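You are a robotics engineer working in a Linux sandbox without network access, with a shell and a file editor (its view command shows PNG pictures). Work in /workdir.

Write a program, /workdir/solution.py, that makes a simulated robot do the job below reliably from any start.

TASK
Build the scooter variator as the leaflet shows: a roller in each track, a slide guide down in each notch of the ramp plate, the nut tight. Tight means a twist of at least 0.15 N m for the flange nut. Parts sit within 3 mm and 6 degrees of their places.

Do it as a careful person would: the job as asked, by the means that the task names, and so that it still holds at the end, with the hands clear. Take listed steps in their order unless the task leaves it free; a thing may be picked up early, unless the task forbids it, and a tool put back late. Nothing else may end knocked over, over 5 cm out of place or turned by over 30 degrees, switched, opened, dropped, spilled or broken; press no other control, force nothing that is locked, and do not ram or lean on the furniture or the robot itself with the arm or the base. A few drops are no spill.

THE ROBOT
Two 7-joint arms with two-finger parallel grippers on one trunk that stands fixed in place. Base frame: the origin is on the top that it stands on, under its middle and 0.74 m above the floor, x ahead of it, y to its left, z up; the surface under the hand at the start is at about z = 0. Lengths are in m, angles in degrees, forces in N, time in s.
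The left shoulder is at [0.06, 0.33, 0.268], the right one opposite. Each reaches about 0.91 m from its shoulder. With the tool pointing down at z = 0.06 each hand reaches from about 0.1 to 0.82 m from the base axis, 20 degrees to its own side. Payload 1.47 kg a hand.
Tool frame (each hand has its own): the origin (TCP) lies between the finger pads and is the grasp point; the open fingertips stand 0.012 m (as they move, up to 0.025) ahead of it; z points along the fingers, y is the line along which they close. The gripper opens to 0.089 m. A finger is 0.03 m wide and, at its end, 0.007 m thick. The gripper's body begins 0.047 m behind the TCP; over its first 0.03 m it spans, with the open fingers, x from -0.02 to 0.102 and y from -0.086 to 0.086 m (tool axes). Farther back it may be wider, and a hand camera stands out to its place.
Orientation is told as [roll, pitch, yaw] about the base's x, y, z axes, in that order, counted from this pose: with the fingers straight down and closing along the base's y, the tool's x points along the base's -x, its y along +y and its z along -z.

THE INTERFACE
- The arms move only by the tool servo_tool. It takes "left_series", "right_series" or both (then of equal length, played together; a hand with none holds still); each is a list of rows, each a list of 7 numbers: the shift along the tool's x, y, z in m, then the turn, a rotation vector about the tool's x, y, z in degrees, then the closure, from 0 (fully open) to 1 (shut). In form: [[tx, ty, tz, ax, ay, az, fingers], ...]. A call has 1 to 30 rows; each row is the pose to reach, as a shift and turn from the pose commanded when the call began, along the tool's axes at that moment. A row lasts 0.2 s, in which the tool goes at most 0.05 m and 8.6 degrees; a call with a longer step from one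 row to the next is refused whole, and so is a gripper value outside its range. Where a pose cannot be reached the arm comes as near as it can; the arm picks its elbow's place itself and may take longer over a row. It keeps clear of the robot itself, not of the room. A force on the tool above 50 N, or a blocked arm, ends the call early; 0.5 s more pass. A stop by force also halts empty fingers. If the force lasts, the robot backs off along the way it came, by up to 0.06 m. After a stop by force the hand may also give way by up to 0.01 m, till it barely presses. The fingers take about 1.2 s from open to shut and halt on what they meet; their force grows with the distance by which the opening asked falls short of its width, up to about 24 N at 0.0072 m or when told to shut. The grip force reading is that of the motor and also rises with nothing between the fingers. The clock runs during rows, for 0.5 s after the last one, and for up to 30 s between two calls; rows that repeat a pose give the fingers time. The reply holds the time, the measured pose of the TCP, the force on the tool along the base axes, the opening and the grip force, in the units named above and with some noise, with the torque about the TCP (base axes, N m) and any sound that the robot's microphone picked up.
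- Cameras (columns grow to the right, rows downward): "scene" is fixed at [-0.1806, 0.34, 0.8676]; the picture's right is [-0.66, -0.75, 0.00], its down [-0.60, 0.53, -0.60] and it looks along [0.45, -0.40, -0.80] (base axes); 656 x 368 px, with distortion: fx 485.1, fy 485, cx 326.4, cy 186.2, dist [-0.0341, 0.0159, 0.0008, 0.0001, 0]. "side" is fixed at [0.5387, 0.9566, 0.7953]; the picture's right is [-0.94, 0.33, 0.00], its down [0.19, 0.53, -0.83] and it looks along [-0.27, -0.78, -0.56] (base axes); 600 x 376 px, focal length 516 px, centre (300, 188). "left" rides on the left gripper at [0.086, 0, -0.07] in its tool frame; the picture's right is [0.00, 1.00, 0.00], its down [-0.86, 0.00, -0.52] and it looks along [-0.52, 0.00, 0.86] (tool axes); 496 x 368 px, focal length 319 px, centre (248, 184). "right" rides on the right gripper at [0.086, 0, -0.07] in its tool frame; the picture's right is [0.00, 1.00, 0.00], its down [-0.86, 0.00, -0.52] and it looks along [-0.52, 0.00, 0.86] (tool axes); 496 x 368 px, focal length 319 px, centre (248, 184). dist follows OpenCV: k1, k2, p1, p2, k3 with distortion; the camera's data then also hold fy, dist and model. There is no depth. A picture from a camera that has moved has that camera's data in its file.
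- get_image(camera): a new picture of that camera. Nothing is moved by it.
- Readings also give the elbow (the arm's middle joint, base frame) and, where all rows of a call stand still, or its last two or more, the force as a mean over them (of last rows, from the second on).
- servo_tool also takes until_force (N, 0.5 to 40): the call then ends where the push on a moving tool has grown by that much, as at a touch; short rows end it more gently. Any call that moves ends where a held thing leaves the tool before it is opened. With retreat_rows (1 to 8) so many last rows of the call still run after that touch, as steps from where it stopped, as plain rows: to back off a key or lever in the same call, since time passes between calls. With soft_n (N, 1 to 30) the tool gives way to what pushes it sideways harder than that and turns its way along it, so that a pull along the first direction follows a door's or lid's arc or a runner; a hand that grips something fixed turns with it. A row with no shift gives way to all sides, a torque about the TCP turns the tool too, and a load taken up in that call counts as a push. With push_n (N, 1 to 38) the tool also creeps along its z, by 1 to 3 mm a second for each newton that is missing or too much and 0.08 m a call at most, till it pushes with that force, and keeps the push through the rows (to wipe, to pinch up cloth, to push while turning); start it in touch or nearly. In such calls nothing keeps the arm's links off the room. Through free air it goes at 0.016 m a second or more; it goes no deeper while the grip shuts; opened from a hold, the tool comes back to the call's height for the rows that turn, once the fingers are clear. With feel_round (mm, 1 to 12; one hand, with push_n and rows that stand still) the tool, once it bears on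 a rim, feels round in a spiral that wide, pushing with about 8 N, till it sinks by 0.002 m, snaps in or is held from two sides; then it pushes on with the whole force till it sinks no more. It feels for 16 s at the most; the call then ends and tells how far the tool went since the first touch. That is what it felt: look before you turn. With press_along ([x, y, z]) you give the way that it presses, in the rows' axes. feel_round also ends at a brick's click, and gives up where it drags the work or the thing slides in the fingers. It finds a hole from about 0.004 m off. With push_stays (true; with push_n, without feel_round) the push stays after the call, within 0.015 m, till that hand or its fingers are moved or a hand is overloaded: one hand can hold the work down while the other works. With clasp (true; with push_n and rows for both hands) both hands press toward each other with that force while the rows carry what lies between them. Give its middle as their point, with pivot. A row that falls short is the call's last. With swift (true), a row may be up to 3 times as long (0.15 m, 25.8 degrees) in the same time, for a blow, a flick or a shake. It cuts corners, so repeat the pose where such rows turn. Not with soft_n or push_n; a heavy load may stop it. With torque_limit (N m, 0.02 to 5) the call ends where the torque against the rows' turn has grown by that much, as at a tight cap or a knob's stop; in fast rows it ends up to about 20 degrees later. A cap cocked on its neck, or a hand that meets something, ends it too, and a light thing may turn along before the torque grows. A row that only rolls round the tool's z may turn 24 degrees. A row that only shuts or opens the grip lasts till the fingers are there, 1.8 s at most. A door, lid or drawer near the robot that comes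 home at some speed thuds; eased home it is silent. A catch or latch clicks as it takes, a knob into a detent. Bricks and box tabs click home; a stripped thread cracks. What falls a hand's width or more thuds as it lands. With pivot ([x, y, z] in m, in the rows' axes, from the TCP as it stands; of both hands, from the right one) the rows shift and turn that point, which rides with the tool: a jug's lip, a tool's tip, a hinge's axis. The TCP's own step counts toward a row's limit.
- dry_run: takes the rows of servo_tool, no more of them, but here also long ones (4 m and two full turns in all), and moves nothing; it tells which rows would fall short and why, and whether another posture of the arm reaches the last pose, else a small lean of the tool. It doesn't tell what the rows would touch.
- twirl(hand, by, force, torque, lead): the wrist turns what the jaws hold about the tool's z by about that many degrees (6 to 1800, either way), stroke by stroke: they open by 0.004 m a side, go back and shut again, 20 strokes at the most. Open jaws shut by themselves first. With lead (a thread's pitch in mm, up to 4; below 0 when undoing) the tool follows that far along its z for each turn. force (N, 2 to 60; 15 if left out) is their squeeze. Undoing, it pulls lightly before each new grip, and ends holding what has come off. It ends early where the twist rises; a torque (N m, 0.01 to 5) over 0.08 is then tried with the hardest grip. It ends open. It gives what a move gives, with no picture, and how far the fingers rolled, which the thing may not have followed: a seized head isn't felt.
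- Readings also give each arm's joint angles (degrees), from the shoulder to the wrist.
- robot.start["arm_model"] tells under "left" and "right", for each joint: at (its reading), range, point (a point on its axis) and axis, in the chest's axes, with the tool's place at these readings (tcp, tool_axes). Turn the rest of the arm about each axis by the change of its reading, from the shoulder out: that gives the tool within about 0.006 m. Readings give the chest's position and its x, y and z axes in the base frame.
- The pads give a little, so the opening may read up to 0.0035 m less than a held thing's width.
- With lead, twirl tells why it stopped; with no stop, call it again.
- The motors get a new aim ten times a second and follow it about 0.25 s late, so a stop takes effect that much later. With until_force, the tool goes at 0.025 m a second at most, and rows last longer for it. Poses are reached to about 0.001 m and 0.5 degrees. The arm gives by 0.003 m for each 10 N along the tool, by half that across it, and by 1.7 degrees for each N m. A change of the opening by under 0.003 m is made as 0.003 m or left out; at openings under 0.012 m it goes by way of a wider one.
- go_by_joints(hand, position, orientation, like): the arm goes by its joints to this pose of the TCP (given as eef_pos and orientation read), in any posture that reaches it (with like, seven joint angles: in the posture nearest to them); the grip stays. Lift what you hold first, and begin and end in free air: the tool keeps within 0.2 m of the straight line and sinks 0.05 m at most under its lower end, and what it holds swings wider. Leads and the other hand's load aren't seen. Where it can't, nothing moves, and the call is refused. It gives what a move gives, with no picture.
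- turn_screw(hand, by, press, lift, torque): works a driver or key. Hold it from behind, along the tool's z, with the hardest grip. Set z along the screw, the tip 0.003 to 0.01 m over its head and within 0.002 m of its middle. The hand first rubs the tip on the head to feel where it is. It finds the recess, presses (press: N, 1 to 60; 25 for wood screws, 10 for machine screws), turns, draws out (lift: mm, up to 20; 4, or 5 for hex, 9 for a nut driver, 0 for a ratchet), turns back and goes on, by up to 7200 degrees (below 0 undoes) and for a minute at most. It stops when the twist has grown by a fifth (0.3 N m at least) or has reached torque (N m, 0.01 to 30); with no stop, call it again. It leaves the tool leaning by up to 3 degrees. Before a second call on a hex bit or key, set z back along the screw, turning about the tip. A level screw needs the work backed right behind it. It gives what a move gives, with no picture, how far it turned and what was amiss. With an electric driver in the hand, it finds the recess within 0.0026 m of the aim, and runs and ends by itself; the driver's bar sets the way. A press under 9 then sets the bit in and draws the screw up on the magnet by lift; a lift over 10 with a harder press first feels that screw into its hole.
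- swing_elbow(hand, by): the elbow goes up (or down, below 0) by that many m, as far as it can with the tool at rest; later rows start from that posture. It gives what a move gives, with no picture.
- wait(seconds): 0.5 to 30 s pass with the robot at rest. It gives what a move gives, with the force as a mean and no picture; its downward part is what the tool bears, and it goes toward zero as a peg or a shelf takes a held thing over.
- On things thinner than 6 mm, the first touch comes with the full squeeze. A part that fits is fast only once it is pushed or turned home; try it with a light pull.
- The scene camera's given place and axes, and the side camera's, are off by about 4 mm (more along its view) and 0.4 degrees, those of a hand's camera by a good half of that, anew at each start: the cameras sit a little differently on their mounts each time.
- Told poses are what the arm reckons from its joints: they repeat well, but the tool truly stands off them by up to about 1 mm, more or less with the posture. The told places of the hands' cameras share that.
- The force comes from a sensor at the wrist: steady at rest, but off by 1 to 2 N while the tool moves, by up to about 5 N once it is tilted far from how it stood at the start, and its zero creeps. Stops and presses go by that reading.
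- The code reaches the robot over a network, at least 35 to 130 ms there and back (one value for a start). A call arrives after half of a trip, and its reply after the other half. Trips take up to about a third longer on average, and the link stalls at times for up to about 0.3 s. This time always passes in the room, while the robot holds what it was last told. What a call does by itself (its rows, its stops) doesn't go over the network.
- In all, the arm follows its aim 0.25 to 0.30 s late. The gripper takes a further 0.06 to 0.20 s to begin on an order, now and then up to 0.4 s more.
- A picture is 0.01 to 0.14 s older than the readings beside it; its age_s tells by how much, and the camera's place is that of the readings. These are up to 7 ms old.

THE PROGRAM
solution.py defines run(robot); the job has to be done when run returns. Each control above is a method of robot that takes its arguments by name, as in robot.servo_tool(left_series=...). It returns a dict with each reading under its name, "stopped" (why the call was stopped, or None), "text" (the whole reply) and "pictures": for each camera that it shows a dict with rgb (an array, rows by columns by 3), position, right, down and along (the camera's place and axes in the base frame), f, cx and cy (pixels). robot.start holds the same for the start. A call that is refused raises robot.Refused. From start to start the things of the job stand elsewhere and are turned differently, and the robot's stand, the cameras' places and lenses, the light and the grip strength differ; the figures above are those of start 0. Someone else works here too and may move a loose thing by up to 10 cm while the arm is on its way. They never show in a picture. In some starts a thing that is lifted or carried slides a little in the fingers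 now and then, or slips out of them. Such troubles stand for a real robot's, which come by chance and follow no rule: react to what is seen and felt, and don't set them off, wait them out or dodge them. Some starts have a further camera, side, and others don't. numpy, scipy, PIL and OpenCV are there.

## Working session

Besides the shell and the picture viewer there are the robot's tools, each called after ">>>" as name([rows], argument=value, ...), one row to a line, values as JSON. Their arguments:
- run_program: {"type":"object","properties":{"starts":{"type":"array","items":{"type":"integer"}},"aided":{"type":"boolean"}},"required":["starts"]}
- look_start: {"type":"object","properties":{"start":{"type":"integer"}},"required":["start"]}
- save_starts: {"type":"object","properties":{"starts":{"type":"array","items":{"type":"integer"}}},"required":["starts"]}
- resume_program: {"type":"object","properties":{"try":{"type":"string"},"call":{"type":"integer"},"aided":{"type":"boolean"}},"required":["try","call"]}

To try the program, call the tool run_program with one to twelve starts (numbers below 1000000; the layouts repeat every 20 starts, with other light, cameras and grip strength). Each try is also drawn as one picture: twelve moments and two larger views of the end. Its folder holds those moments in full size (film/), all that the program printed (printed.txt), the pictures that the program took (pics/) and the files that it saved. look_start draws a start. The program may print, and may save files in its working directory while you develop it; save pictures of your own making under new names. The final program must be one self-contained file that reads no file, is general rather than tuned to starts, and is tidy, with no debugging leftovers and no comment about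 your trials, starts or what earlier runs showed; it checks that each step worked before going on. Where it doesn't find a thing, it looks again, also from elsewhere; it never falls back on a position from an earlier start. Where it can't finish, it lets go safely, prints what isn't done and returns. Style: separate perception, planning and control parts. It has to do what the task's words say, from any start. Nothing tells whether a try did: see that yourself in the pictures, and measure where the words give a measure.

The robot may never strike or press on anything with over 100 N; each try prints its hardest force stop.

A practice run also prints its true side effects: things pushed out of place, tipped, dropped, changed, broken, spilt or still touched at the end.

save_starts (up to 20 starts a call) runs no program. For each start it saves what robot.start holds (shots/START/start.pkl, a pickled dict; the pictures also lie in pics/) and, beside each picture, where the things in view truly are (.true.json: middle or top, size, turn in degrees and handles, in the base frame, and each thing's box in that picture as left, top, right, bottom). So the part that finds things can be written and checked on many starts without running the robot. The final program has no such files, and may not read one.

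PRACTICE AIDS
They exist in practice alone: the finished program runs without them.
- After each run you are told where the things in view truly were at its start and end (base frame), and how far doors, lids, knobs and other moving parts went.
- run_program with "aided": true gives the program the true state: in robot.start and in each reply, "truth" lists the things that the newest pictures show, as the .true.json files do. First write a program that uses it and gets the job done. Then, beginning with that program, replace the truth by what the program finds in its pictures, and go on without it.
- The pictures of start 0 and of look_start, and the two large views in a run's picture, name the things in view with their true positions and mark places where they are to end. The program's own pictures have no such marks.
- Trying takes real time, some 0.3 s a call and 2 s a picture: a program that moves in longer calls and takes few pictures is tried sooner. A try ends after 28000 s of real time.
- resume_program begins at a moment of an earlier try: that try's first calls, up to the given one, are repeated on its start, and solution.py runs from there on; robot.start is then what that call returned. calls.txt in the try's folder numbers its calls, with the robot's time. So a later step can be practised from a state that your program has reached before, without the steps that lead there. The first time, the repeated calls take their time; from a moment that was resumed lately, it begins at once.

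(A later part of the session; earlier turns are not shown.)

View /workdir/tmp/m.png

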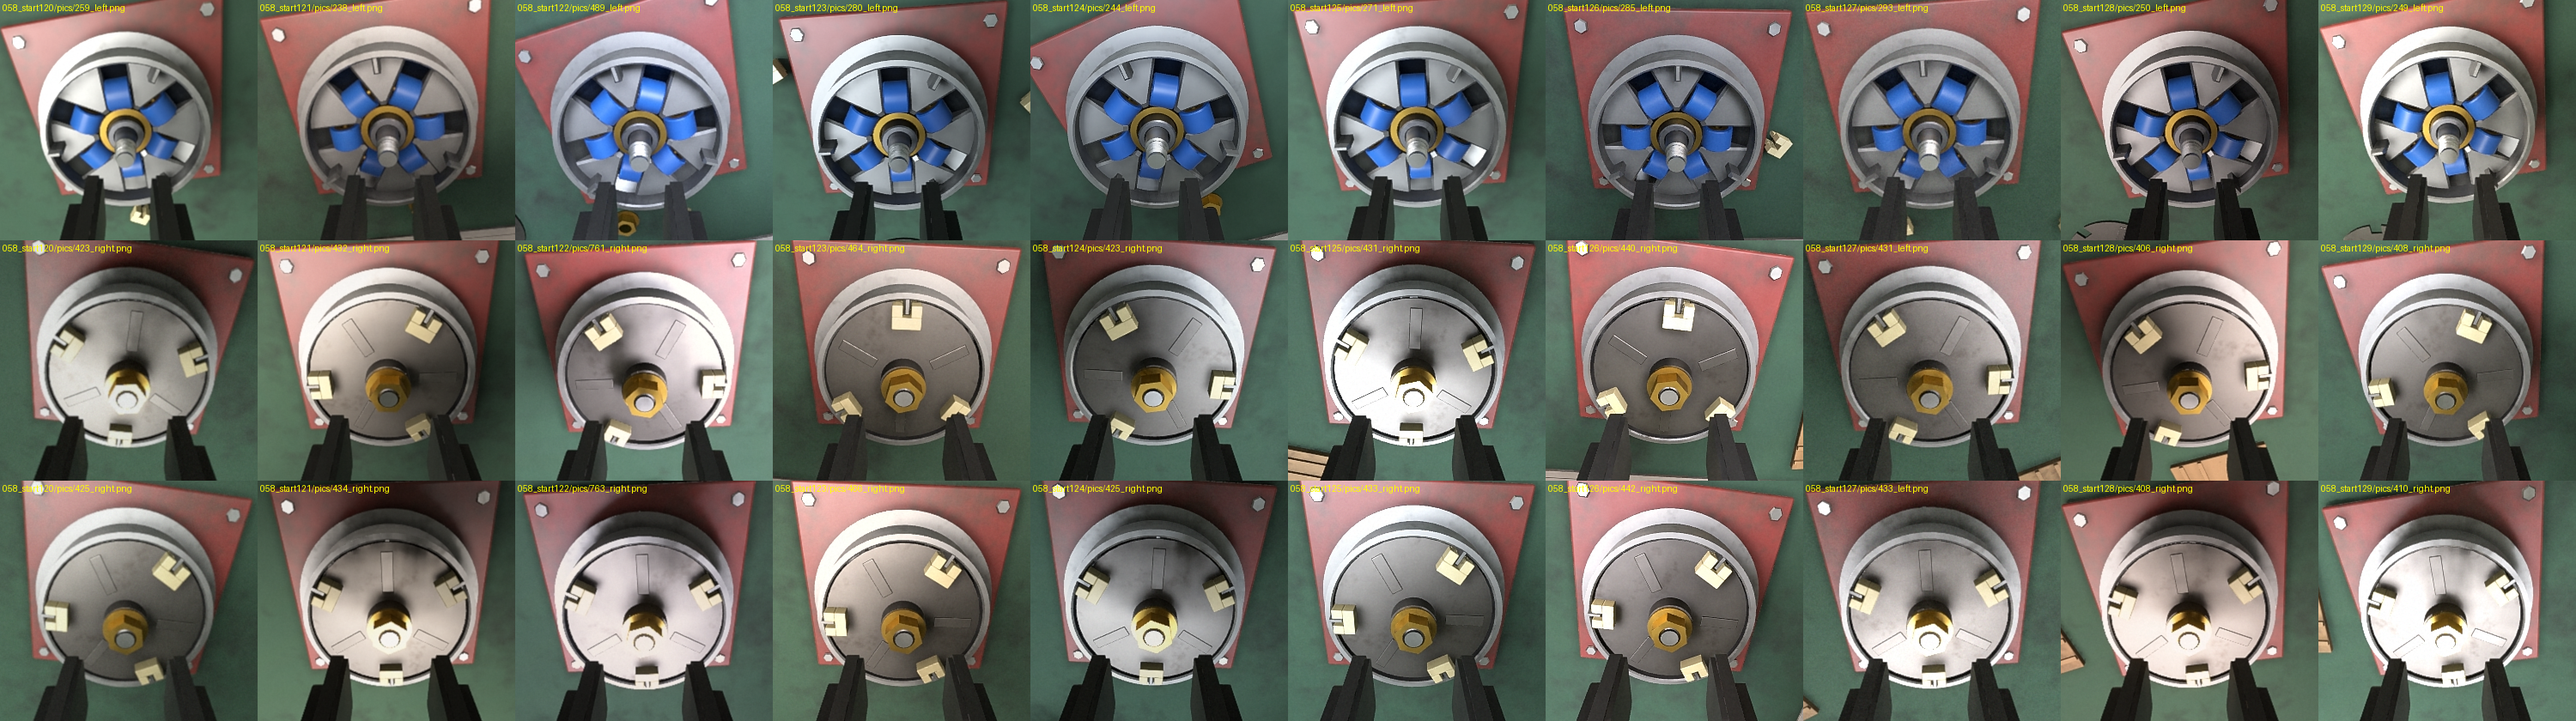

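>>> run_program(starts=[130,131,132,133,134,135,136,137,138,139])

```text
start 130: the program ran to its end; ended at 691 s after 348 calls; force stops 0; side effects: none; picture: runs/059_start130/film.png
truly, at the start (base frame, m): steel sleeve middle [0.155, -0.057, 0.021], turned 48.0 degrees; roller weight middle [0.288, 0.15, 0.016], turned 30.0 degrees; roller weight middle [0.311, 0.113, 0.016], turned 30.0 degrees; roller weight middle [0.333, 0.075, 0.016], turned 30.0 degrees; roller weight middle [0.338, 0.179, 0.016], turned -150.0 degrees; roller weight middle [0.36, 0.142, 0.016], turned -150.0 degrees; roller weight middle [0.382, 0.104, 0.016], turned -150.0 degrees; ramp plate middle [0.39, -0.336, 0.007], turned -74.0 degrees; slide guide middle [0.497, -0.149, 0.009], turned -68.0 degrees; slide guide middle [0.496, -0.046, 0.009], turned 175.0 degrees; slide guide middle [0.369, 0.002, 0.009], turned -104.0 degrees; flange nut middle [0.286, -0.257, 0.006], turned 16.0 degrees; leaflet middle [0.628, -0.081, 0.133], turned -90.0 degrees; roller board middle [0.335, 0.127, 0.004], turned -60.0 degrees; new brake pad middle [0.395, 0.456, 0.031], turned -90.0 degrees; pad pin middle [0.275, 0.496, 0.016], turned -88.0 degrees
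truly, at the end (base frame, m): steel sleeve middle [0.355, -0.11, 0.029], turned -17.0 degrees; roller weight middle [0.331, -0.097, 0.04], turned -30.0 degrees; roller weight middle [0.379, -0.123, 0.04], turned -29.0 degrees; roller weight middle [0.379, -0.097, 0.04], turned 30.0 degrees; roller weight middle [0.331, -0.123, 0.04], turned -150.0 degrees; roller weight middle [0.355, -0.082, 0.04], turned 90.0 degrees; roller weight middle [0.355, -0.137, 0.04], turned -89.0 degrees; ramp plate middle [0.355, -0.11, 0.057], turned -60.0 degrees; slide guide middle [0.376, -0.146, 0.053], turned -60.0 degrees; slide guide middle [0.313, -0.11, 0.053], turned 180.0 degrees; slide guide middle [0.376, -0.074, 0.053], turned 60.0 degrees; flange nut middle [0.355, -0.11, 0.07], turned 79.0 degrees; new brake pad middle [0.395, 0.456, 0.031], turned -90.0 degrees; pad pin middle [0.275, 0.496, 0.016], turned -88.0 degrees; new brake pad middle [0.395, 0.504, 0.031], turned 90.0 degrees; pad stand middle [0.395, 0.48, 0.01], turned -90.0 degrees
The variator is built and its nut is tight.

start 131: the program ran to its end; ended at 774 s after 397 calls; force stops 0; side effects: none; picture: runs/059_start131/film.png
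truly, at the start (base frame, m): steel sleeve middle [0.467, -0.15, 0.021], turned -88.0 degrees; roller weight middle [0.312, 0.201, 0.016], turned 18.0 degrees; roller weight middle [0.326, 0.159, 0.016], turned 18.0 degrees; roller weight middle [0.339, 0.117, 0.016], turned 18.0 degrees; roller weight middle [0.367, 0.218, 0.016], turned -162.0 degrees; roller weight middle [0.38, 0.176, 0.016], turned -162.0 degrees; roller weight middle [0.394, 0.134, 0.016], turned -162.0 degrees; ramp plate middle [0.344, -0.287, 0.007], turned 97.0 degrees; slide guide middle [0.485, 0.182, 0.009], turned -129.0 degrees; slide guide middle [0.187, 0.081, 0.009], turned 88.0 degrees; slide guide middle [0.26, 0.253, 0.009], turned 105.0 degrees; flange nut middle [0.222, -0.085, 0.006], turned 138.0 degrees; roller board middle [0.353, 0.167, 0.004], turned -72.0 degrees; leaflet middle [0.624, -0.01, 0.133], turned -90.0 degrees; new brake pad middle [0.395, 0.556, 0.031], turned -90.0 degrees
truly, at the end (base frame, m): steel sleeve middle [0.355, -0.01, 0.029], turned -73.0 degrees; roller weight middle [0.354, -0.037, 0.04], turned -90.0 degrees; roller weight middle [0.331, -0.023, 0.04], turned -148.0 degrees; roller weight middle [0.355, 0.018, 0.04], turned 90.0 degrees; roller weight middle [0.331, 0.003, 0.04], turned 149.0 degrees; roller weight middle [0.379, -0.024, 0.04], turned -29.0 degrees; roller weight middle [0.379, 0.003, 0.04], turned -151.0 degrees; ramp plate middle [0.355, -0.009, 0.057], turned 180.0 degrees; slide guide middle [0.376, 0.027, 0.053], turned 60.0 degrees; slide guide middle [0.376, -0.045, 0.053], turned -60.0 degrees; slide guide middle [0.313, -0.009, 0.053], turned 180.0 degrees; flange nut middle [0.355, -0.01, 0.07], turned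 77.0 degrees; new brake pad middle [0.395, 0.556, 0.031], turned -90.0 degrees; roller board middle [0.353, 0.167, 0.004], turned -72.0 degrees; pad pin middle [0.275, 0.596, 0.016], turned -88.0 degrees; pad stand middle [0.395, 0.58, 0.01], turned -90.0 degrees
Setback: stopped (left hand): the held thing left the tool; the commanded pose is now the measured one.
The variator is built and its nut is tight.

start 132: the program ran to its end; ended at 897 s after 446 calls; force stops 0; side effects: none; picture: runs/059_start132/film.png
truly, at the start (base frame, m): steel sleeve middle [0.408, -0.286, 0.021], turned -77.0 degrees; roller weight middle [0.284, 0.243, 0.016], turned 10.0 degrees; roller weight middle [0.291, 0.2, 0.016], turned 10.0 degrees; roller weight middle [0.299, 0.156, 0.016], turned 10.0 degrees; roller weight middle [0.34, 0.253, 0.016], turned -170.0 degrees; roller weight middle [0.348, 0.209, 0.016], turned -170.0 degrees; roller weight middle [0.355, 0.166, 0.016], turned -170.0 degrees; ramp plate middle [0.208, -0.209, 0.007], turned 10.0 degrees; slide guide middle [0.237, -0.07, 0.009], turned 174.0 degrees; slide guide middle [0.361, 0.101, 0.009], turned 78.0 degrees; slide guide middle [0.469, 0.347, 0.009], turned -110.0 degrees; flange nut middle [0.312, -0.273, 0.006], turned 72.0 degrees; roller board middle [0.319, 0.205, 0.004], turned -80.0 degrees; leaflet middle [0.551, 0.045, 0.133], turned -76.0 degrees; new brake pad middle [0.395, 0.556, 0.031], turned -90.0 degrees; pad stand middle [0.395, 0.58, 0.01], turned -90.0 degrees
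truly, at the end (base frame, m): steel sleeve middle [0.355, -0.01, 0.029], turned -74.0 degrees; roller weight middle [0.331, 0.004, 0.04], turned 151.0 degrees; roller weight middle [0.355, -0.037, 0.04], turned 90.0 degrees; roller weight middle [0.331, -0.023, 0.04], turned 32.0 degrees; roller weight middle [0.379, -0.023, 0.04], turned 150.0 degrees; roller weight middle [0.379, 0.003, 0.04], turned -150.0 degrees; roller weight middle [0.356, 0.017, 0.04], turned -90.0 degrees; ramp plate middle [0.355, -0.011, 0.057], turned 60.0 degrees; slide guide middle [0.313, -0.01, 0.053], turned 179.0 degrees; slide guide middle [0.376, -0.046, 0.053], turned -60.0 degrees; slide guide middle [0.376, 0.026, 0.053], turned 60.0 degrees; flange nut middle [0.355, -0.01, 0.07], turned -44.0 degrees; roller board middle [0.319, 0.205, 0.004], turned -80.0 degrees; new brake pad middle [0.395, 0.556, 0.031], turned -90.0 degrees; pad pin middle [0.275, 0.596, 0.016], turned -88.0 degrees; pad stand middle [0.395, 0.58, 0.01], turned -90.0 degrees
Setback: stopped (left hand): the held thing left the tool; the commanded pose is now the measured one.
Setback: the flange nut isn't where it was seen.
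The variator is built and its nut is tight.

start 133: the program ran to its end; ended at 738 s after 402 calls; force stops 0; side effects: none; picture: runs/059_start133/film.png
truly, at the start (base frame, m): steel sleeve middle [0.381, 0.208, 0.021], turned -67.0 degrees; roller weight middle [0.245, 0.334, 0.016], turned -6.0 degrees; roller weight middle [0.241, 0.29, 0.016], turned -6.0 degrees; roller weight middle [0.236, 0.247, 0.016], turned -6.0 degrees; roller weight middle [0.302, 0.328, 0.016], turned 174.0 degrees; roller weight middle [0.298, 0.285, 0.016], turned 174.0 degrees; roller weight middle [0.293, 0.241, 0.016], turned 174.0 degrees; ramp plate middle [0.167, -0.001, 0.007], turned 32.0 degrees; slide guide middle [0.561, 0.368, 0.009], turned 132.0 degrees; slide guide middle [0.198, 0.128, 0.009], turned 21.0 degrees; slide guide middle [0.341, 0.381, 0.009], turned 25.0 degrees; flange nut middle [0.345, -0.177, 0.006], turned 30.0 degrees; new brake pad middle [0.345, 0.656, 0.031], turned -90.0 degrees; leaflet middle [0.569, 0.055, 0.133], turned -87.0 degrees; pad stand middle [0.345, 0.68, 0.01], turned -90.0 degrees; new brake pad middle [0.345, 0.704, 0.031], turned 90.0 degrees
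truly, at the end (base frame, m): steel sleeve middle [0.305, 0.09, 0.029], turned -73.0 degrees; roller weight middle [0.305, 0.117, 0.04], turned 88.0 degrees; roller weight middle [0.281, 0.077, 0.04], turned -150.0 degrees; roller weight middle [0.329, 0.103, 0.04], turned 28.0 degrees; roller weight middle [0.329, 0.076, 0.04], turned -32.0 degrees; roller weight middle [0.281, 0.104, 0.04], turned -30.0 degrees; roller weight middle [0.305, 0.062, 0.04], turned -90.0 degrees; ramp plate middle [0.305, 0.09, 0.057], turned 59.0 degrees; slide guide middle [0.326, 0.126, 0.053], turned 59.0 degrees; slide guide middle [0.263, 0.09, 0.053], turned 180.0 degrees; slide guide middle [0.326, 0.054, 0.053], turned -60.0 degrees; flange nut middle [0.305, 0.09, 0.07], turned 72.0 degrees; roller board middle [0.269, 0.288, 0.004], turned -96.0 degrees; new brake pad middle [0.345, 0.656, 0.031], turned -90.0 degrees; pad stand middle [0.345, 0.68, 0.01], turned -90.0 degrees
The variator is built and its nut is tight.

start 134: the program ran to its end; ended at 678 s after 357 calls; force stops 0; side effects: none; picture: runs/059_start134/film.png
truly, at the start (base frame, m): steel sleeve middle [0.416, 0.149, 0.021], turned 161.0 degrees; roller weight middle [0.24, 0.238, 0.016], turned -2.0 degrees; roller weight middle [0.239, 0.194, 0.016], turned -2.0 degrees; roller weight middle [0.237, 0.15, 0.016], turned -2.0 degrees; roller weight middle [0.297, 0.236, 0.016], turned 178.0 degrees; roller weight middle [0.296, 0.192, 0.016], turned 178.0 degrees; roller weight middle [0.294, 0.148, 0.016], turned 178.0 degrees; ramp plate middle [0.387, -0.217, 0.007], turned 60.0 degrees; slide guide middle [0.472, -0.124, 0.009], turned 30.0 degrees; slide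 guide middle [0.399, 0.323, 0.009], turned -47.0 degrees; slide guide middle [0.481, -0.051, 0.009], turned 175.0 degrees; flange nut middle [0.201, 0.05, 0.006], turned -73.0 degrees; leaflet middle [0.616, -0.029, 0.133], turned -94.0 degrees; new brake pad middle [0.395, 0.556, 0.031], turned -90.0 degrees; pad stand middle [0.395, 0.58, 0.01], turned -90.0 degrees; new brake pad middle [0.395, 0.604, 0.031], turned 90.0 degrees
truly, at the end (base frame, m): steel sleeve middle [0.355, -0.01, 0.029], turned 129.0 degrees; roller weight middle [0.379, 0.004, 0.04], turned 31.0 degrees; roller weight middle [0.355, -0.038, 0.04], turned -90.0 degrees; roller weight middle [0.331, -0.023, 0.04], turned 30.0 degrees; roller weight middle [0.379, -0.024, 0.04], turned 151.0 degrees; roller weight middle [0.331, 0.004, 0.04], turned -30.0 degrees; roller weight middle [0.355, 0.018, 0.04], turned 90.0 degrees; ramp plate middle [0.355, -0.01, 0.057], turned 59.0 degrees; slide guide middle [0.376, 0.026, 0.053], turned 60.0 degrees; slide guide middle [0.313, -0.01, 0.053], turned 180.0 degrees; slide guide middle [0.376, -0.046, 0.053], turned -60.0 degrees; flange nut middle [0.355, -0.01, 0.07], turned 137.0 degrees; new brake pad middle [0.395, 0.556, 0.031], turned -90.0 degrees; roller board middle [0.267, 0.193, 0.004], turned -92.0 degrees; pad stand middle [0.395, 0.58, 0.01], turned -90.0 degrees; new brake pad middle [0.395, 0.604, 0.031], turned 90.0 degrees
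The variator is built and its nut is tight.

start 135: the program ran to its end; ended at 1217 s after 590 calls; force stops 0; side effects: va roller0 on the floor; picture: runs/059_start135/film.png
truly, at the start (base frame, m): steel sleeve middle [0.235, 0.012, 0.021], turned 3.0 degrees; roller weight middle [0.31, 0.22, 0.016], turned -6.0 degrees; roller weight middle [0.306, 0.176, 0.016], turned -6.0 degrees; roller weight middle [0.301, 0.132, 0.016], turned -6.0 degrees; roller weight middle [0.367, 0.214, 0.016], turned 174.0 degrees; roller weight middle [0.363, 0.17, 0.016], turned 174.0 degrees; roller weight middle [0.358, 0.127, 0.016], turned 174.0 degrees; ramp plate middle [0.253, -0.265, 0.007], turned -156.0 degrees; slide guide middle [0.124, 0.005, 0.009], turned 67.0 degrees; slide guide middle [0.423, 0.097, 0.009], turned 123.0 degrees; slide guide middle [0.417, 0.25, 0.009], turned 81.0 degrees; flange nut middle [0.409, -0.187, 0.006], turned -64.0 degrees; new brake pad middle [0.395, 0.556, 0.031], turned -90.0 degrees; roller board middle [0.334, 0.173, 0.004], turned -96.0 degrees; pad stand middle [0.395, 0.58, 0.01], turned -90.0 degrees; new brake pad middle [0.395, 0.604, 0.031], turned 90.0 degrees
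truly, at the end (base frame, m): steel sleeve middle [0.355, -0.01, 0.029], turned -26.0 degrees; roller weight middle [-0.483, 0.661, -0.73], turned -47.0 degrees; roller weight middle [0.355, -0.037, 0.04], turned -89.0 degrees; roller weight middle [0.355, 0.018, 0.04], turned 90.0 degrees; roller weight middle [0.379, -0.024, 0.04], turned 150.0 degrees; roller weight middle [0.379, 0.004, 0.04], turned -150.0 degrees; roller weight middle [0.331, -0.024, 0.04], turned 30.0 degrees; ramp plate middle [0.253, -0.265, 0.007], turned -156.0 degrees; slide guide middle [0.124, 0.005, 0.009], turned 67.0 degrees; slide guide middle [0.423, 0.097, 0.009], turned 123.0 degrees; slide guide middle [0.417, 0.25, 0.009], turned 81.0 degrees; flange nut middle [0.409, -0.187, 0.006], turned -64.0 degrees; new brake pad middle [0.395, 0.556, 0.031], turned -90.0 degrees; roller board middle [0.334, 0.173, 0.004], turned -96.0 degrees; pad pin middle [0.275, 0.596, 0.016], turned -88.0 degrees; pad stand middle [0.395, 0.58, 0.01], turned -90.0 degrees
Setback: the roller slipped out of the fingers.
Setback: no roller is in sight.
Setback: no roller is in sight.
Setback: no roller is in sight.
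Setback: no roller is in sight.
Setback: no roller is in sight.
Setback: no roller is in sight.
Setback: no roller is in sight.
Setback: no roller is in sight.
Setback: no roller is in sight.
Not done: 1 x roller, 1 x ramp plate, 3 x slide guide, 1 x flange nut.

start 136: the program ran to its end; ended at 821 s after 434 calls; force stops 0; side effects: none; picture: runs/059_start136/film.png
truly, at the start (base frame, m): steel sleeve middle [0.194, 0.146, 0.021], turned 73.0 degrees; roller weight middle [0.321, 0.258, 0.016], turned -8.0 degrees; roller weight middle [0.315, 0.214, 0.016], turned -8.0 degrees; roller weight middle [0.308, 0.171, 0.016], turned -8.0 degrees; roller weight middle [0.378, 0.249, 0.016], turned 172.0 degrees; roller weight middle [0.371, 0.206, 0.016], turned 172.0 degrees; roller weight middle [0.365, 0.162, 0.016], turned 172.0 degrees; ramp plate middle [0.371, -0.301, 0.007], turned -130.0 degrees; slide guide middle [0.355, -0.193, 0.009], turned -101.0 degrees; slide guide middle [0.474, 0.202, 0.009], turned 101.0 degrees; slide guide middle [0.209, -0.085, 0.009], turned 152.0 degrees; flange nut middle [0.259, -0.137, 0.006], turned 79.0 degrees; new brake pad middle [0.395, 0.556, 0.031], turned -90.0 degrees; pad stand middle [0.395, 0.58, 0.01], turned -90.0 degrees; new brake pad middle [0.395, 0.604, 0.031], turned 90.0 degrees; leaflet middle [0.611, 0.082, 0.133], turned -87.0 degrees
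truly, at the end (base frame, m): roller weight middle [0.355, -0.037, 0.04], turned -89.0 degrees; roller weight middle [0.331, -0.024, 0.04], turned 30.0 degrees; roller weight middle [0.379, 0.004, 0.04], turned 31.0 degrees; roller weight middle [0.379, -0.024, 0.04], turned 151.0 degrees; roller weight middle [0.355, 0.018, 0.04], turned 90.0 degrees; roller weight middle [0.331, 0.004, 0.04], turned -30.0 degrees; ramp plate middle [0.355, -0.009, 0.057], turned -60.0 degrees; slide guide middle [0.376, -0.046, 0.053], turned -61.0 degrees; slide guide middle [0.376, 0.026, 0.053], turned 60.0 degrees; slide guide middle [0.313, -0.01, 0.053], turned -180.0 degrees; flange nut middle [0.355, -0.01, 0.07], turned -43.0 degrees; roller board middle [0.343, 0.21, 0.004], turned -98.0 degrees
Setback: stopped (right hand): the held thing left the tool; the commanded pose is now the measured one.
The variator is built and its nut is tight.

start 137: the program ran to its end; ended at 1029 s after 541 calls; force stops 0; side effects: none; picture: runs/059_start137/film.png
truly, at the start (base frame, m): steel sleeve middle [0.291, 0.176, 0.021], turned -173.0 degrees; roller weight middle [0.378, 0.243, 0.016], turned -10.0 degrees; roller weight middle [0.371, 0.2, 0.016], turned -10.0 degrees; roller weight middle [0.364, 0.156, 0.016], turned -10.0 degrees; roller weight middle [0.435, 0.233, 0.016], turned 170.0 degrees; roller weight middle [0.428, 0.19, 0.016], turned 170.0 degrees; roller weight middle [0.42, 0.147, 0.016], turned 170.0 degrees; ramp plate middle [0.296, -0.234, 0.007], turned -110.0 degrees; slide guide middle [0.247, 0.091, 0.009], turned 138.0 degrees; slide guide middle [0.448, -0.1, 0.009], turned -3.0 degrees; slide guide middle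 [0.482, 0.067, 0.009], turned 108.0 degrees; flange nut middle [0.191, 0.09, 0.006], turned 47.0 degrees; roller board middle [0.399, 0.195, 0.004], turned -100.0 degrees; leaflet middle [0.618, -0.002, 0.133], turned -87.0 degrees; new brake pad middle [0.395, 0.556, 0.031], turned -90.0 degrees; pad stand middle [0.395, 0.58, 0.01], turned -90.0 degrees
truly, at the end (base frame, m): steel sleeve middle [0.355, -0.01, 0.029], turned -177.0 degrees; roller weight middle [0.331, -0.024, 0.04], turned 31.0 degrees; roller weight middle [0.355, -0.037, 0.04], turned -90.0 degrees; roller weight middle [0.331, 0.004, 0.04], turned -30.0 degrees; roller weight middle [0.379, 0.004, 0.04], turned 30.0 degrees; roller weight middle [0.378, -0.024, 0.04], turned -30.0 degrees; roller weight middle [0.355, 0.017, 0.04], turned 89.0 degrees; ramp plate middle [0.355, -0.01, 0.057], turned -60.0 degrees; slide guide middle [0.314, -0.01, 0.053], turned -180.0 degrees; slide guide middle [0.376, 0.026, 0.053], turned 60.0 degrees; slide guide middle [0.376, -0.046, 0.053], turned -60.0 degrees; flange nut middle [0.355, -0.01, 0.07], turned 61.0 degrees; new brake pad middle [0.395, 0.556, 0.031], turned -90.0 degrees; roller board middle [0.399, 0.196, 0.004], turned -100.0 degrees; pad pin middle [0.275, 0.596, 0.016], turned -88.0 degrees; pad stand middle [0.395, 0.58, 0.01], turned -90.0 degrees
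Setback: stopped (left hand): the held thing left the tool; the commanded pose is now the measured one.
Setback: stopped (left hand): the held thing left the tool; the commanded pose is now the measured one.
Setback: the slide guide isn't where it was seen.
The variator is built and its nut is tight.

start 138: the program ran to its end; ended at 833 s after 446 calls; force stops 0; side effects: none; picture: runs/059_start138/film.png
truly, at the start (base frame, m): steel sleeve middle [0.361, 0.22, 0.021], turned -35.0 degrees; roller weight middle [0.165, 0.269, 0.016], turned 14.0 degrees; roller weight middle [0.176, 0.226, 0.016], turned 14.0 degrees; roller weight middle [0.186, 0.183, 0.016], turned 14.0 degrees; roller weight middle [0.221, 0.282, 0.016], turned -166.0 degrees; roller weight middle [0.231, 0.239, 0.016], turned -166.0 degrees; roller weight middle [0.242, 0.197, 0.016], turned -166.0 degrees; ramp plate middle [0.38, -0.127, 0.007], turned -106.0 degrees; slide guide middle [0.509, 0.4, 0.009], turned 10.0 degrees; slide guide middle [0.488, 0.353, 0.009], turned -174.0 degrees; slide guide middle [0.425, 0.341, 0.009], turned 119.0 degrees; flange nut middle [0.285, -0.072, 0.006], turned 88.0 degrees; leaflet middle [0.609, 0.086, 0.133], turned -92.0 degrees; new brake pad middle [0.395, 0.656, 0.031], turned -90.0 degrees; pad pin middle [0.275, 0.696, 0.016], turned -88.0 degrees; pad stand middle [0.395, 0.68, 0.01], turned -90.0 degrees
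truly, at the end (base frame, m): steel sleeve middle [0.355, 0.09, 0.029], turned -55.0 degrees; roller weight middle [0.331, 0.103, 0.04], turned 149.0 degrees; roller weight middle [0.379, 0.104, 0.04], turned 30.0 degrees; roller weight middle [0.379, 0.076, 0.04], turned 150.0 degrees; roller weight middle [0.355, 0.063, 0.04], turned -91.0 degrees; roller weight middle [0.355, 0.118, 0.04], turned -90.0 degrees; roller weight middle [0.331, 0.077, 0.04], turned -150.0 degrees; ramp plate middle [0.355, 0.09, 0.057], turned -61.0 degrees; slide guide middle [0.376, 0.126, 0.053], turned 60.0 degrees; slide guide middle [0.314, 0.09, 0.053], turned 180.0 degrees; slide guide middle [0.376, 0.054, 0.053], turned -60.0 degrees; flange nut middle [0.355, 0.09, 0.07], turned 27.0 degrees; roller board middle [0.204, 0.233, 0.004], turned -76.0 degrees; new brake pad middle [0.395, 0.656, 0.031], turned -90.0 degrees; pad pin middle [0.275, 0.696, 0.016], turned -88.0 degrees
The variator is built and its nut is tight.

start 139: the program ran to its end; ended at 841 s after 414 calls; force stops 0; side effects: none; picture: runs/059_start139/film.png
truly, at the start (base frame, m): steel sleeve middle [0.107, -0.089, 0.021], turned -12.0 degrees; roller weight middle [0.169, 0.139, 0.016], turned -18.0 degrees; roller weight middle [0.155, 0.097, 0.016], turned -18.0 degrees; roller weight middle [0.141, 0.055, 0.016], turned -18.0 degrees; roller weight middle [0.223, 0.121, 0.016], turned 162.0 degrees; roller weight middle [0.209, 0.079, 0.016], turned 162.0 degrees; roller weight middle [0.196, 0.037, 0.016], turned 162.0 degrees; ramp plate middle [0.243, -0.41, 0.007], turned 133.0 degrees; slide guide middle [0.346, -0.285, 0.009], turned 34.0 degrees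; slide guide middle [0.442, 0.152, 0.009], turned 2.0 degrees; slide guide middle [0.33, 0.073, 0.009], turned -29.0 degrees; flange nut middle [0.299, 0.022, 0.006], turned 90.0 degrees; leaflet middle [0.523, -0.146, 0.133], turned -99.0 degrees; new brake pad middle [0.345, 0.456, 0.031], turned -90.0 degrees; pad stand middle [0.345, 0.48, 0.01], turned -90.0 degrees; roller board middle [0.182, 0.088, 0.004], turned -108.0 degrees
truly, at the end (base frame, m): steel sleeve middle [0.305, -0.109, 0.029], turned -24.0 degrees; roller weight middle [0.306, -0.137, 0.04], turned -90.0 degrees; roller weight middle [0.281, -0.124, 0.04], turned 30.0 degrees; roller weight middle [0.329, -0.096, 0.04], turned 29.0 degrees; roller weight middle [0.282, -0.096, 0.04], turned 150.0 degrees; roller weight middle [0.305, -0.082, 0.04], turned -90.0 degrees; roller weight middle [0.329, -0.124, 0.04], turned -28.0 degrees; ramp plate middle [0.305, -0.11, 0.057], turned 60.0 degrees; slide guide middle [0.263, -0.11, 0.053], turned -180.0 degrees; slide guide middle [0.326, -0.146, 0.053], turned -60.0 degrees; slide guide middle [0.326, -0.074, 0.053], turned 60.0 degrees; flange nut middle [0.305, -0.11, 0.07], turned -47.0 degrees; leaflet middle [0.523, -0.146, 0.133], turned -99.0 degrees; leaflet middle [0.573, 0.57, 0.133], turned -90.0 degrees; roller board middle [0.182, 0.088, 0.004], turned -108.0 degrees
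Setback: the sleeve isn't where it was seen.
The variator is built and its nut is tight.
```

```bash
cd /workdir && cat runs/059_start135/printed.txt | head -3; head -c 600 runs/059_start135/calls.txt; ls runs/059_start135 runs/059_start135/film; ls runs/059_start135/pics | grep png | tr '\n' ' '
```

```text
Setback: the roller slipped out of the fingers.
Setback: no roller is in sight.
Setback: no roller is in sight.
1 4.8 s go_by_joints
2 10.4 s go_by_joints
3 10.4 s get_image
4 12.5 s go_by_joints
5 12.5 s get_image
6 17.4 s go_by_joints
7 17.5 s get_image
8 19.1 s go_by_joints
9 19.2 s get_image
10 23.0 s go_by_joints
11 23.1 s get_image
12 25.2 s go_by_joints
13 25.2 s get_image
14 30.1 s go_by_joints
15 30.2 s get_image
16 31.8 s go_by_joints
17 31.9 s get_image
18 35.2 s go_by_joints
19 35.3 s get_image
20 38.0 s go_by_joints
21 38.1 s get_image
22 40.8 s go_by_joints
23 40.8 s get_image
24 43.5 s go_by_joints
25 43.6 s get_image
26 49.4 s go_by_joints
27 51.7 s go_by_joints
28 51.8 s get_image
29 54runs/059_start135:
calls.txt
film
film.png
pics
printed.txt
solution.py

runs/059_start135/film:
00_0s.png
01_41s.png
02_90s.png
03_120s.png
04_167s.png
05_248s.png
06_341s.png
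07_509s.png
08_735s.png
09_905s.png
10_1064s.png
11_1217s.png
000_left.png 000_right.png 000_scene.png 000_side.png 004_left.png 006_left.png 009_left.png 011_left.png 014_right.png 016_right.png 019_right.png 021_right.png 024_left.png 026_left.png 029_left.png 031_left.png 035_right.png 038_right.png 040_right.png 043_right.png 047_right.png 051_right.png 055_right.png 062_right.png 071_right.png 074_right.png 078_left.png 082_left.png 087_left.png 093_left.png 100_left.png 102_left.png 106_left.png 109_left.png 114_left.png 119_left.png 129_left.png 131_left.png 134_left.png 138_left.png 142_left.png 148_left.png 157_left.png 159_left.png 162_left.png 166_left.png 170_left.png 176_left.png 184_left.png 187_left.png 190_left.png 193_left.png 197_left.png 203_left.png 212_left.png 214_left.png 217_left.png 220_left.png 225_left.png 230_left.png 232_left.png 234_left.png 237_left.png 240_right.png 242_right.png 244_right.png 246_right.png 249_right.png 251_right.png 253_right.png 255_right.png 259_left.png 261_left.png 263_left.png 265_left.png 267_left.png 269_left.png 272_left.png 274_left.png 276_left.png 279_right.png 281_right.png 284_right.png 286_right.png 288_right.png 290_right.png 292_right.png 294_right.png 297_right.png 300_left.png 302_left.png 304_left.png 306_left.png 309_left.png 311_left.png 313_left.png 315_left.png 317_left.png 319_left.png 321_left.png 323_left.png 326_left.png 329_right.png 331_right.png 333_right.png 335_right.png 337_right.png 339_right.png 342_right.png 344_right.png 346_right.png 348_right.png 350_right.png 352_right.png 354_right.png 358_left.png 360_left.png 362_left.png 364_left.png 366_left.png 368_left.png 370_left.png 372_left.png 375_left.png 378_right.png 380_right.png 382_right.png 384_right.png 386_right.png 388_right.png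 390_right.png 392_right.png 395_right.png 398_left.png 400_left.png 402_left.png 404_left.png 407_left.png 409_left.png 411_left.png 413_left.png 415_left.png 417_left.png 419_left.png 421_left.png 423_left.png 426_right.png 429_right.png 431_right.png 433_right.png 435_right.png 437_right.png 439_right.png 441_right.png 443_right.png 445_right.png 447_right.png 449_right.png 451_right.png 455_left.png 457_left.png 459_left.png 461_left.png 463_left.png 465_left.png 467_left.png 469_left.png 471_left.png 474_right.png 476_right.png 479_right.png 481_right.png 483_right.png 485_right.png 487_right.png 489_right.png 491_right.png 494_left.png 496_left.png 498_left.png 500_left.png 503_left.png 505_left.png 507_left.png 509_left.png 511_left.png 513_left.png 515_left.png 517_left.png 519_left.png 522_right.png 524_right.png 526_right.png 528_right.png 530_right.png 533_right.png 535_right.png 537_right.png 539_right.png 541_right.png 543_right.png 545_right.png 547_right.png 551_left.png 553_left.png 555_left.png 557_left.png 559_left.png 561_left.png 563_left.png 565_left.png 567_left.png 570_right.png 572_right.png 574_right.png 576_right.png 578_right.png 580_right.png 583_right.png 585_right.png 587_right.png 590_left.png 592_left.png 594_left.png 596_left.png 598_left.png 600_left.png 602_left.png 604_left.png 607_left.png 609_left.png 611_left.png 613_left.png 615_left.png 618_right.png 620_right.png 622_right.png 624_right.png 626_right.png 628_right.png 630_right.png 632_right.png 634_right.png 636_right.png 638_right.png 641_right.png 643_right.png 
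```

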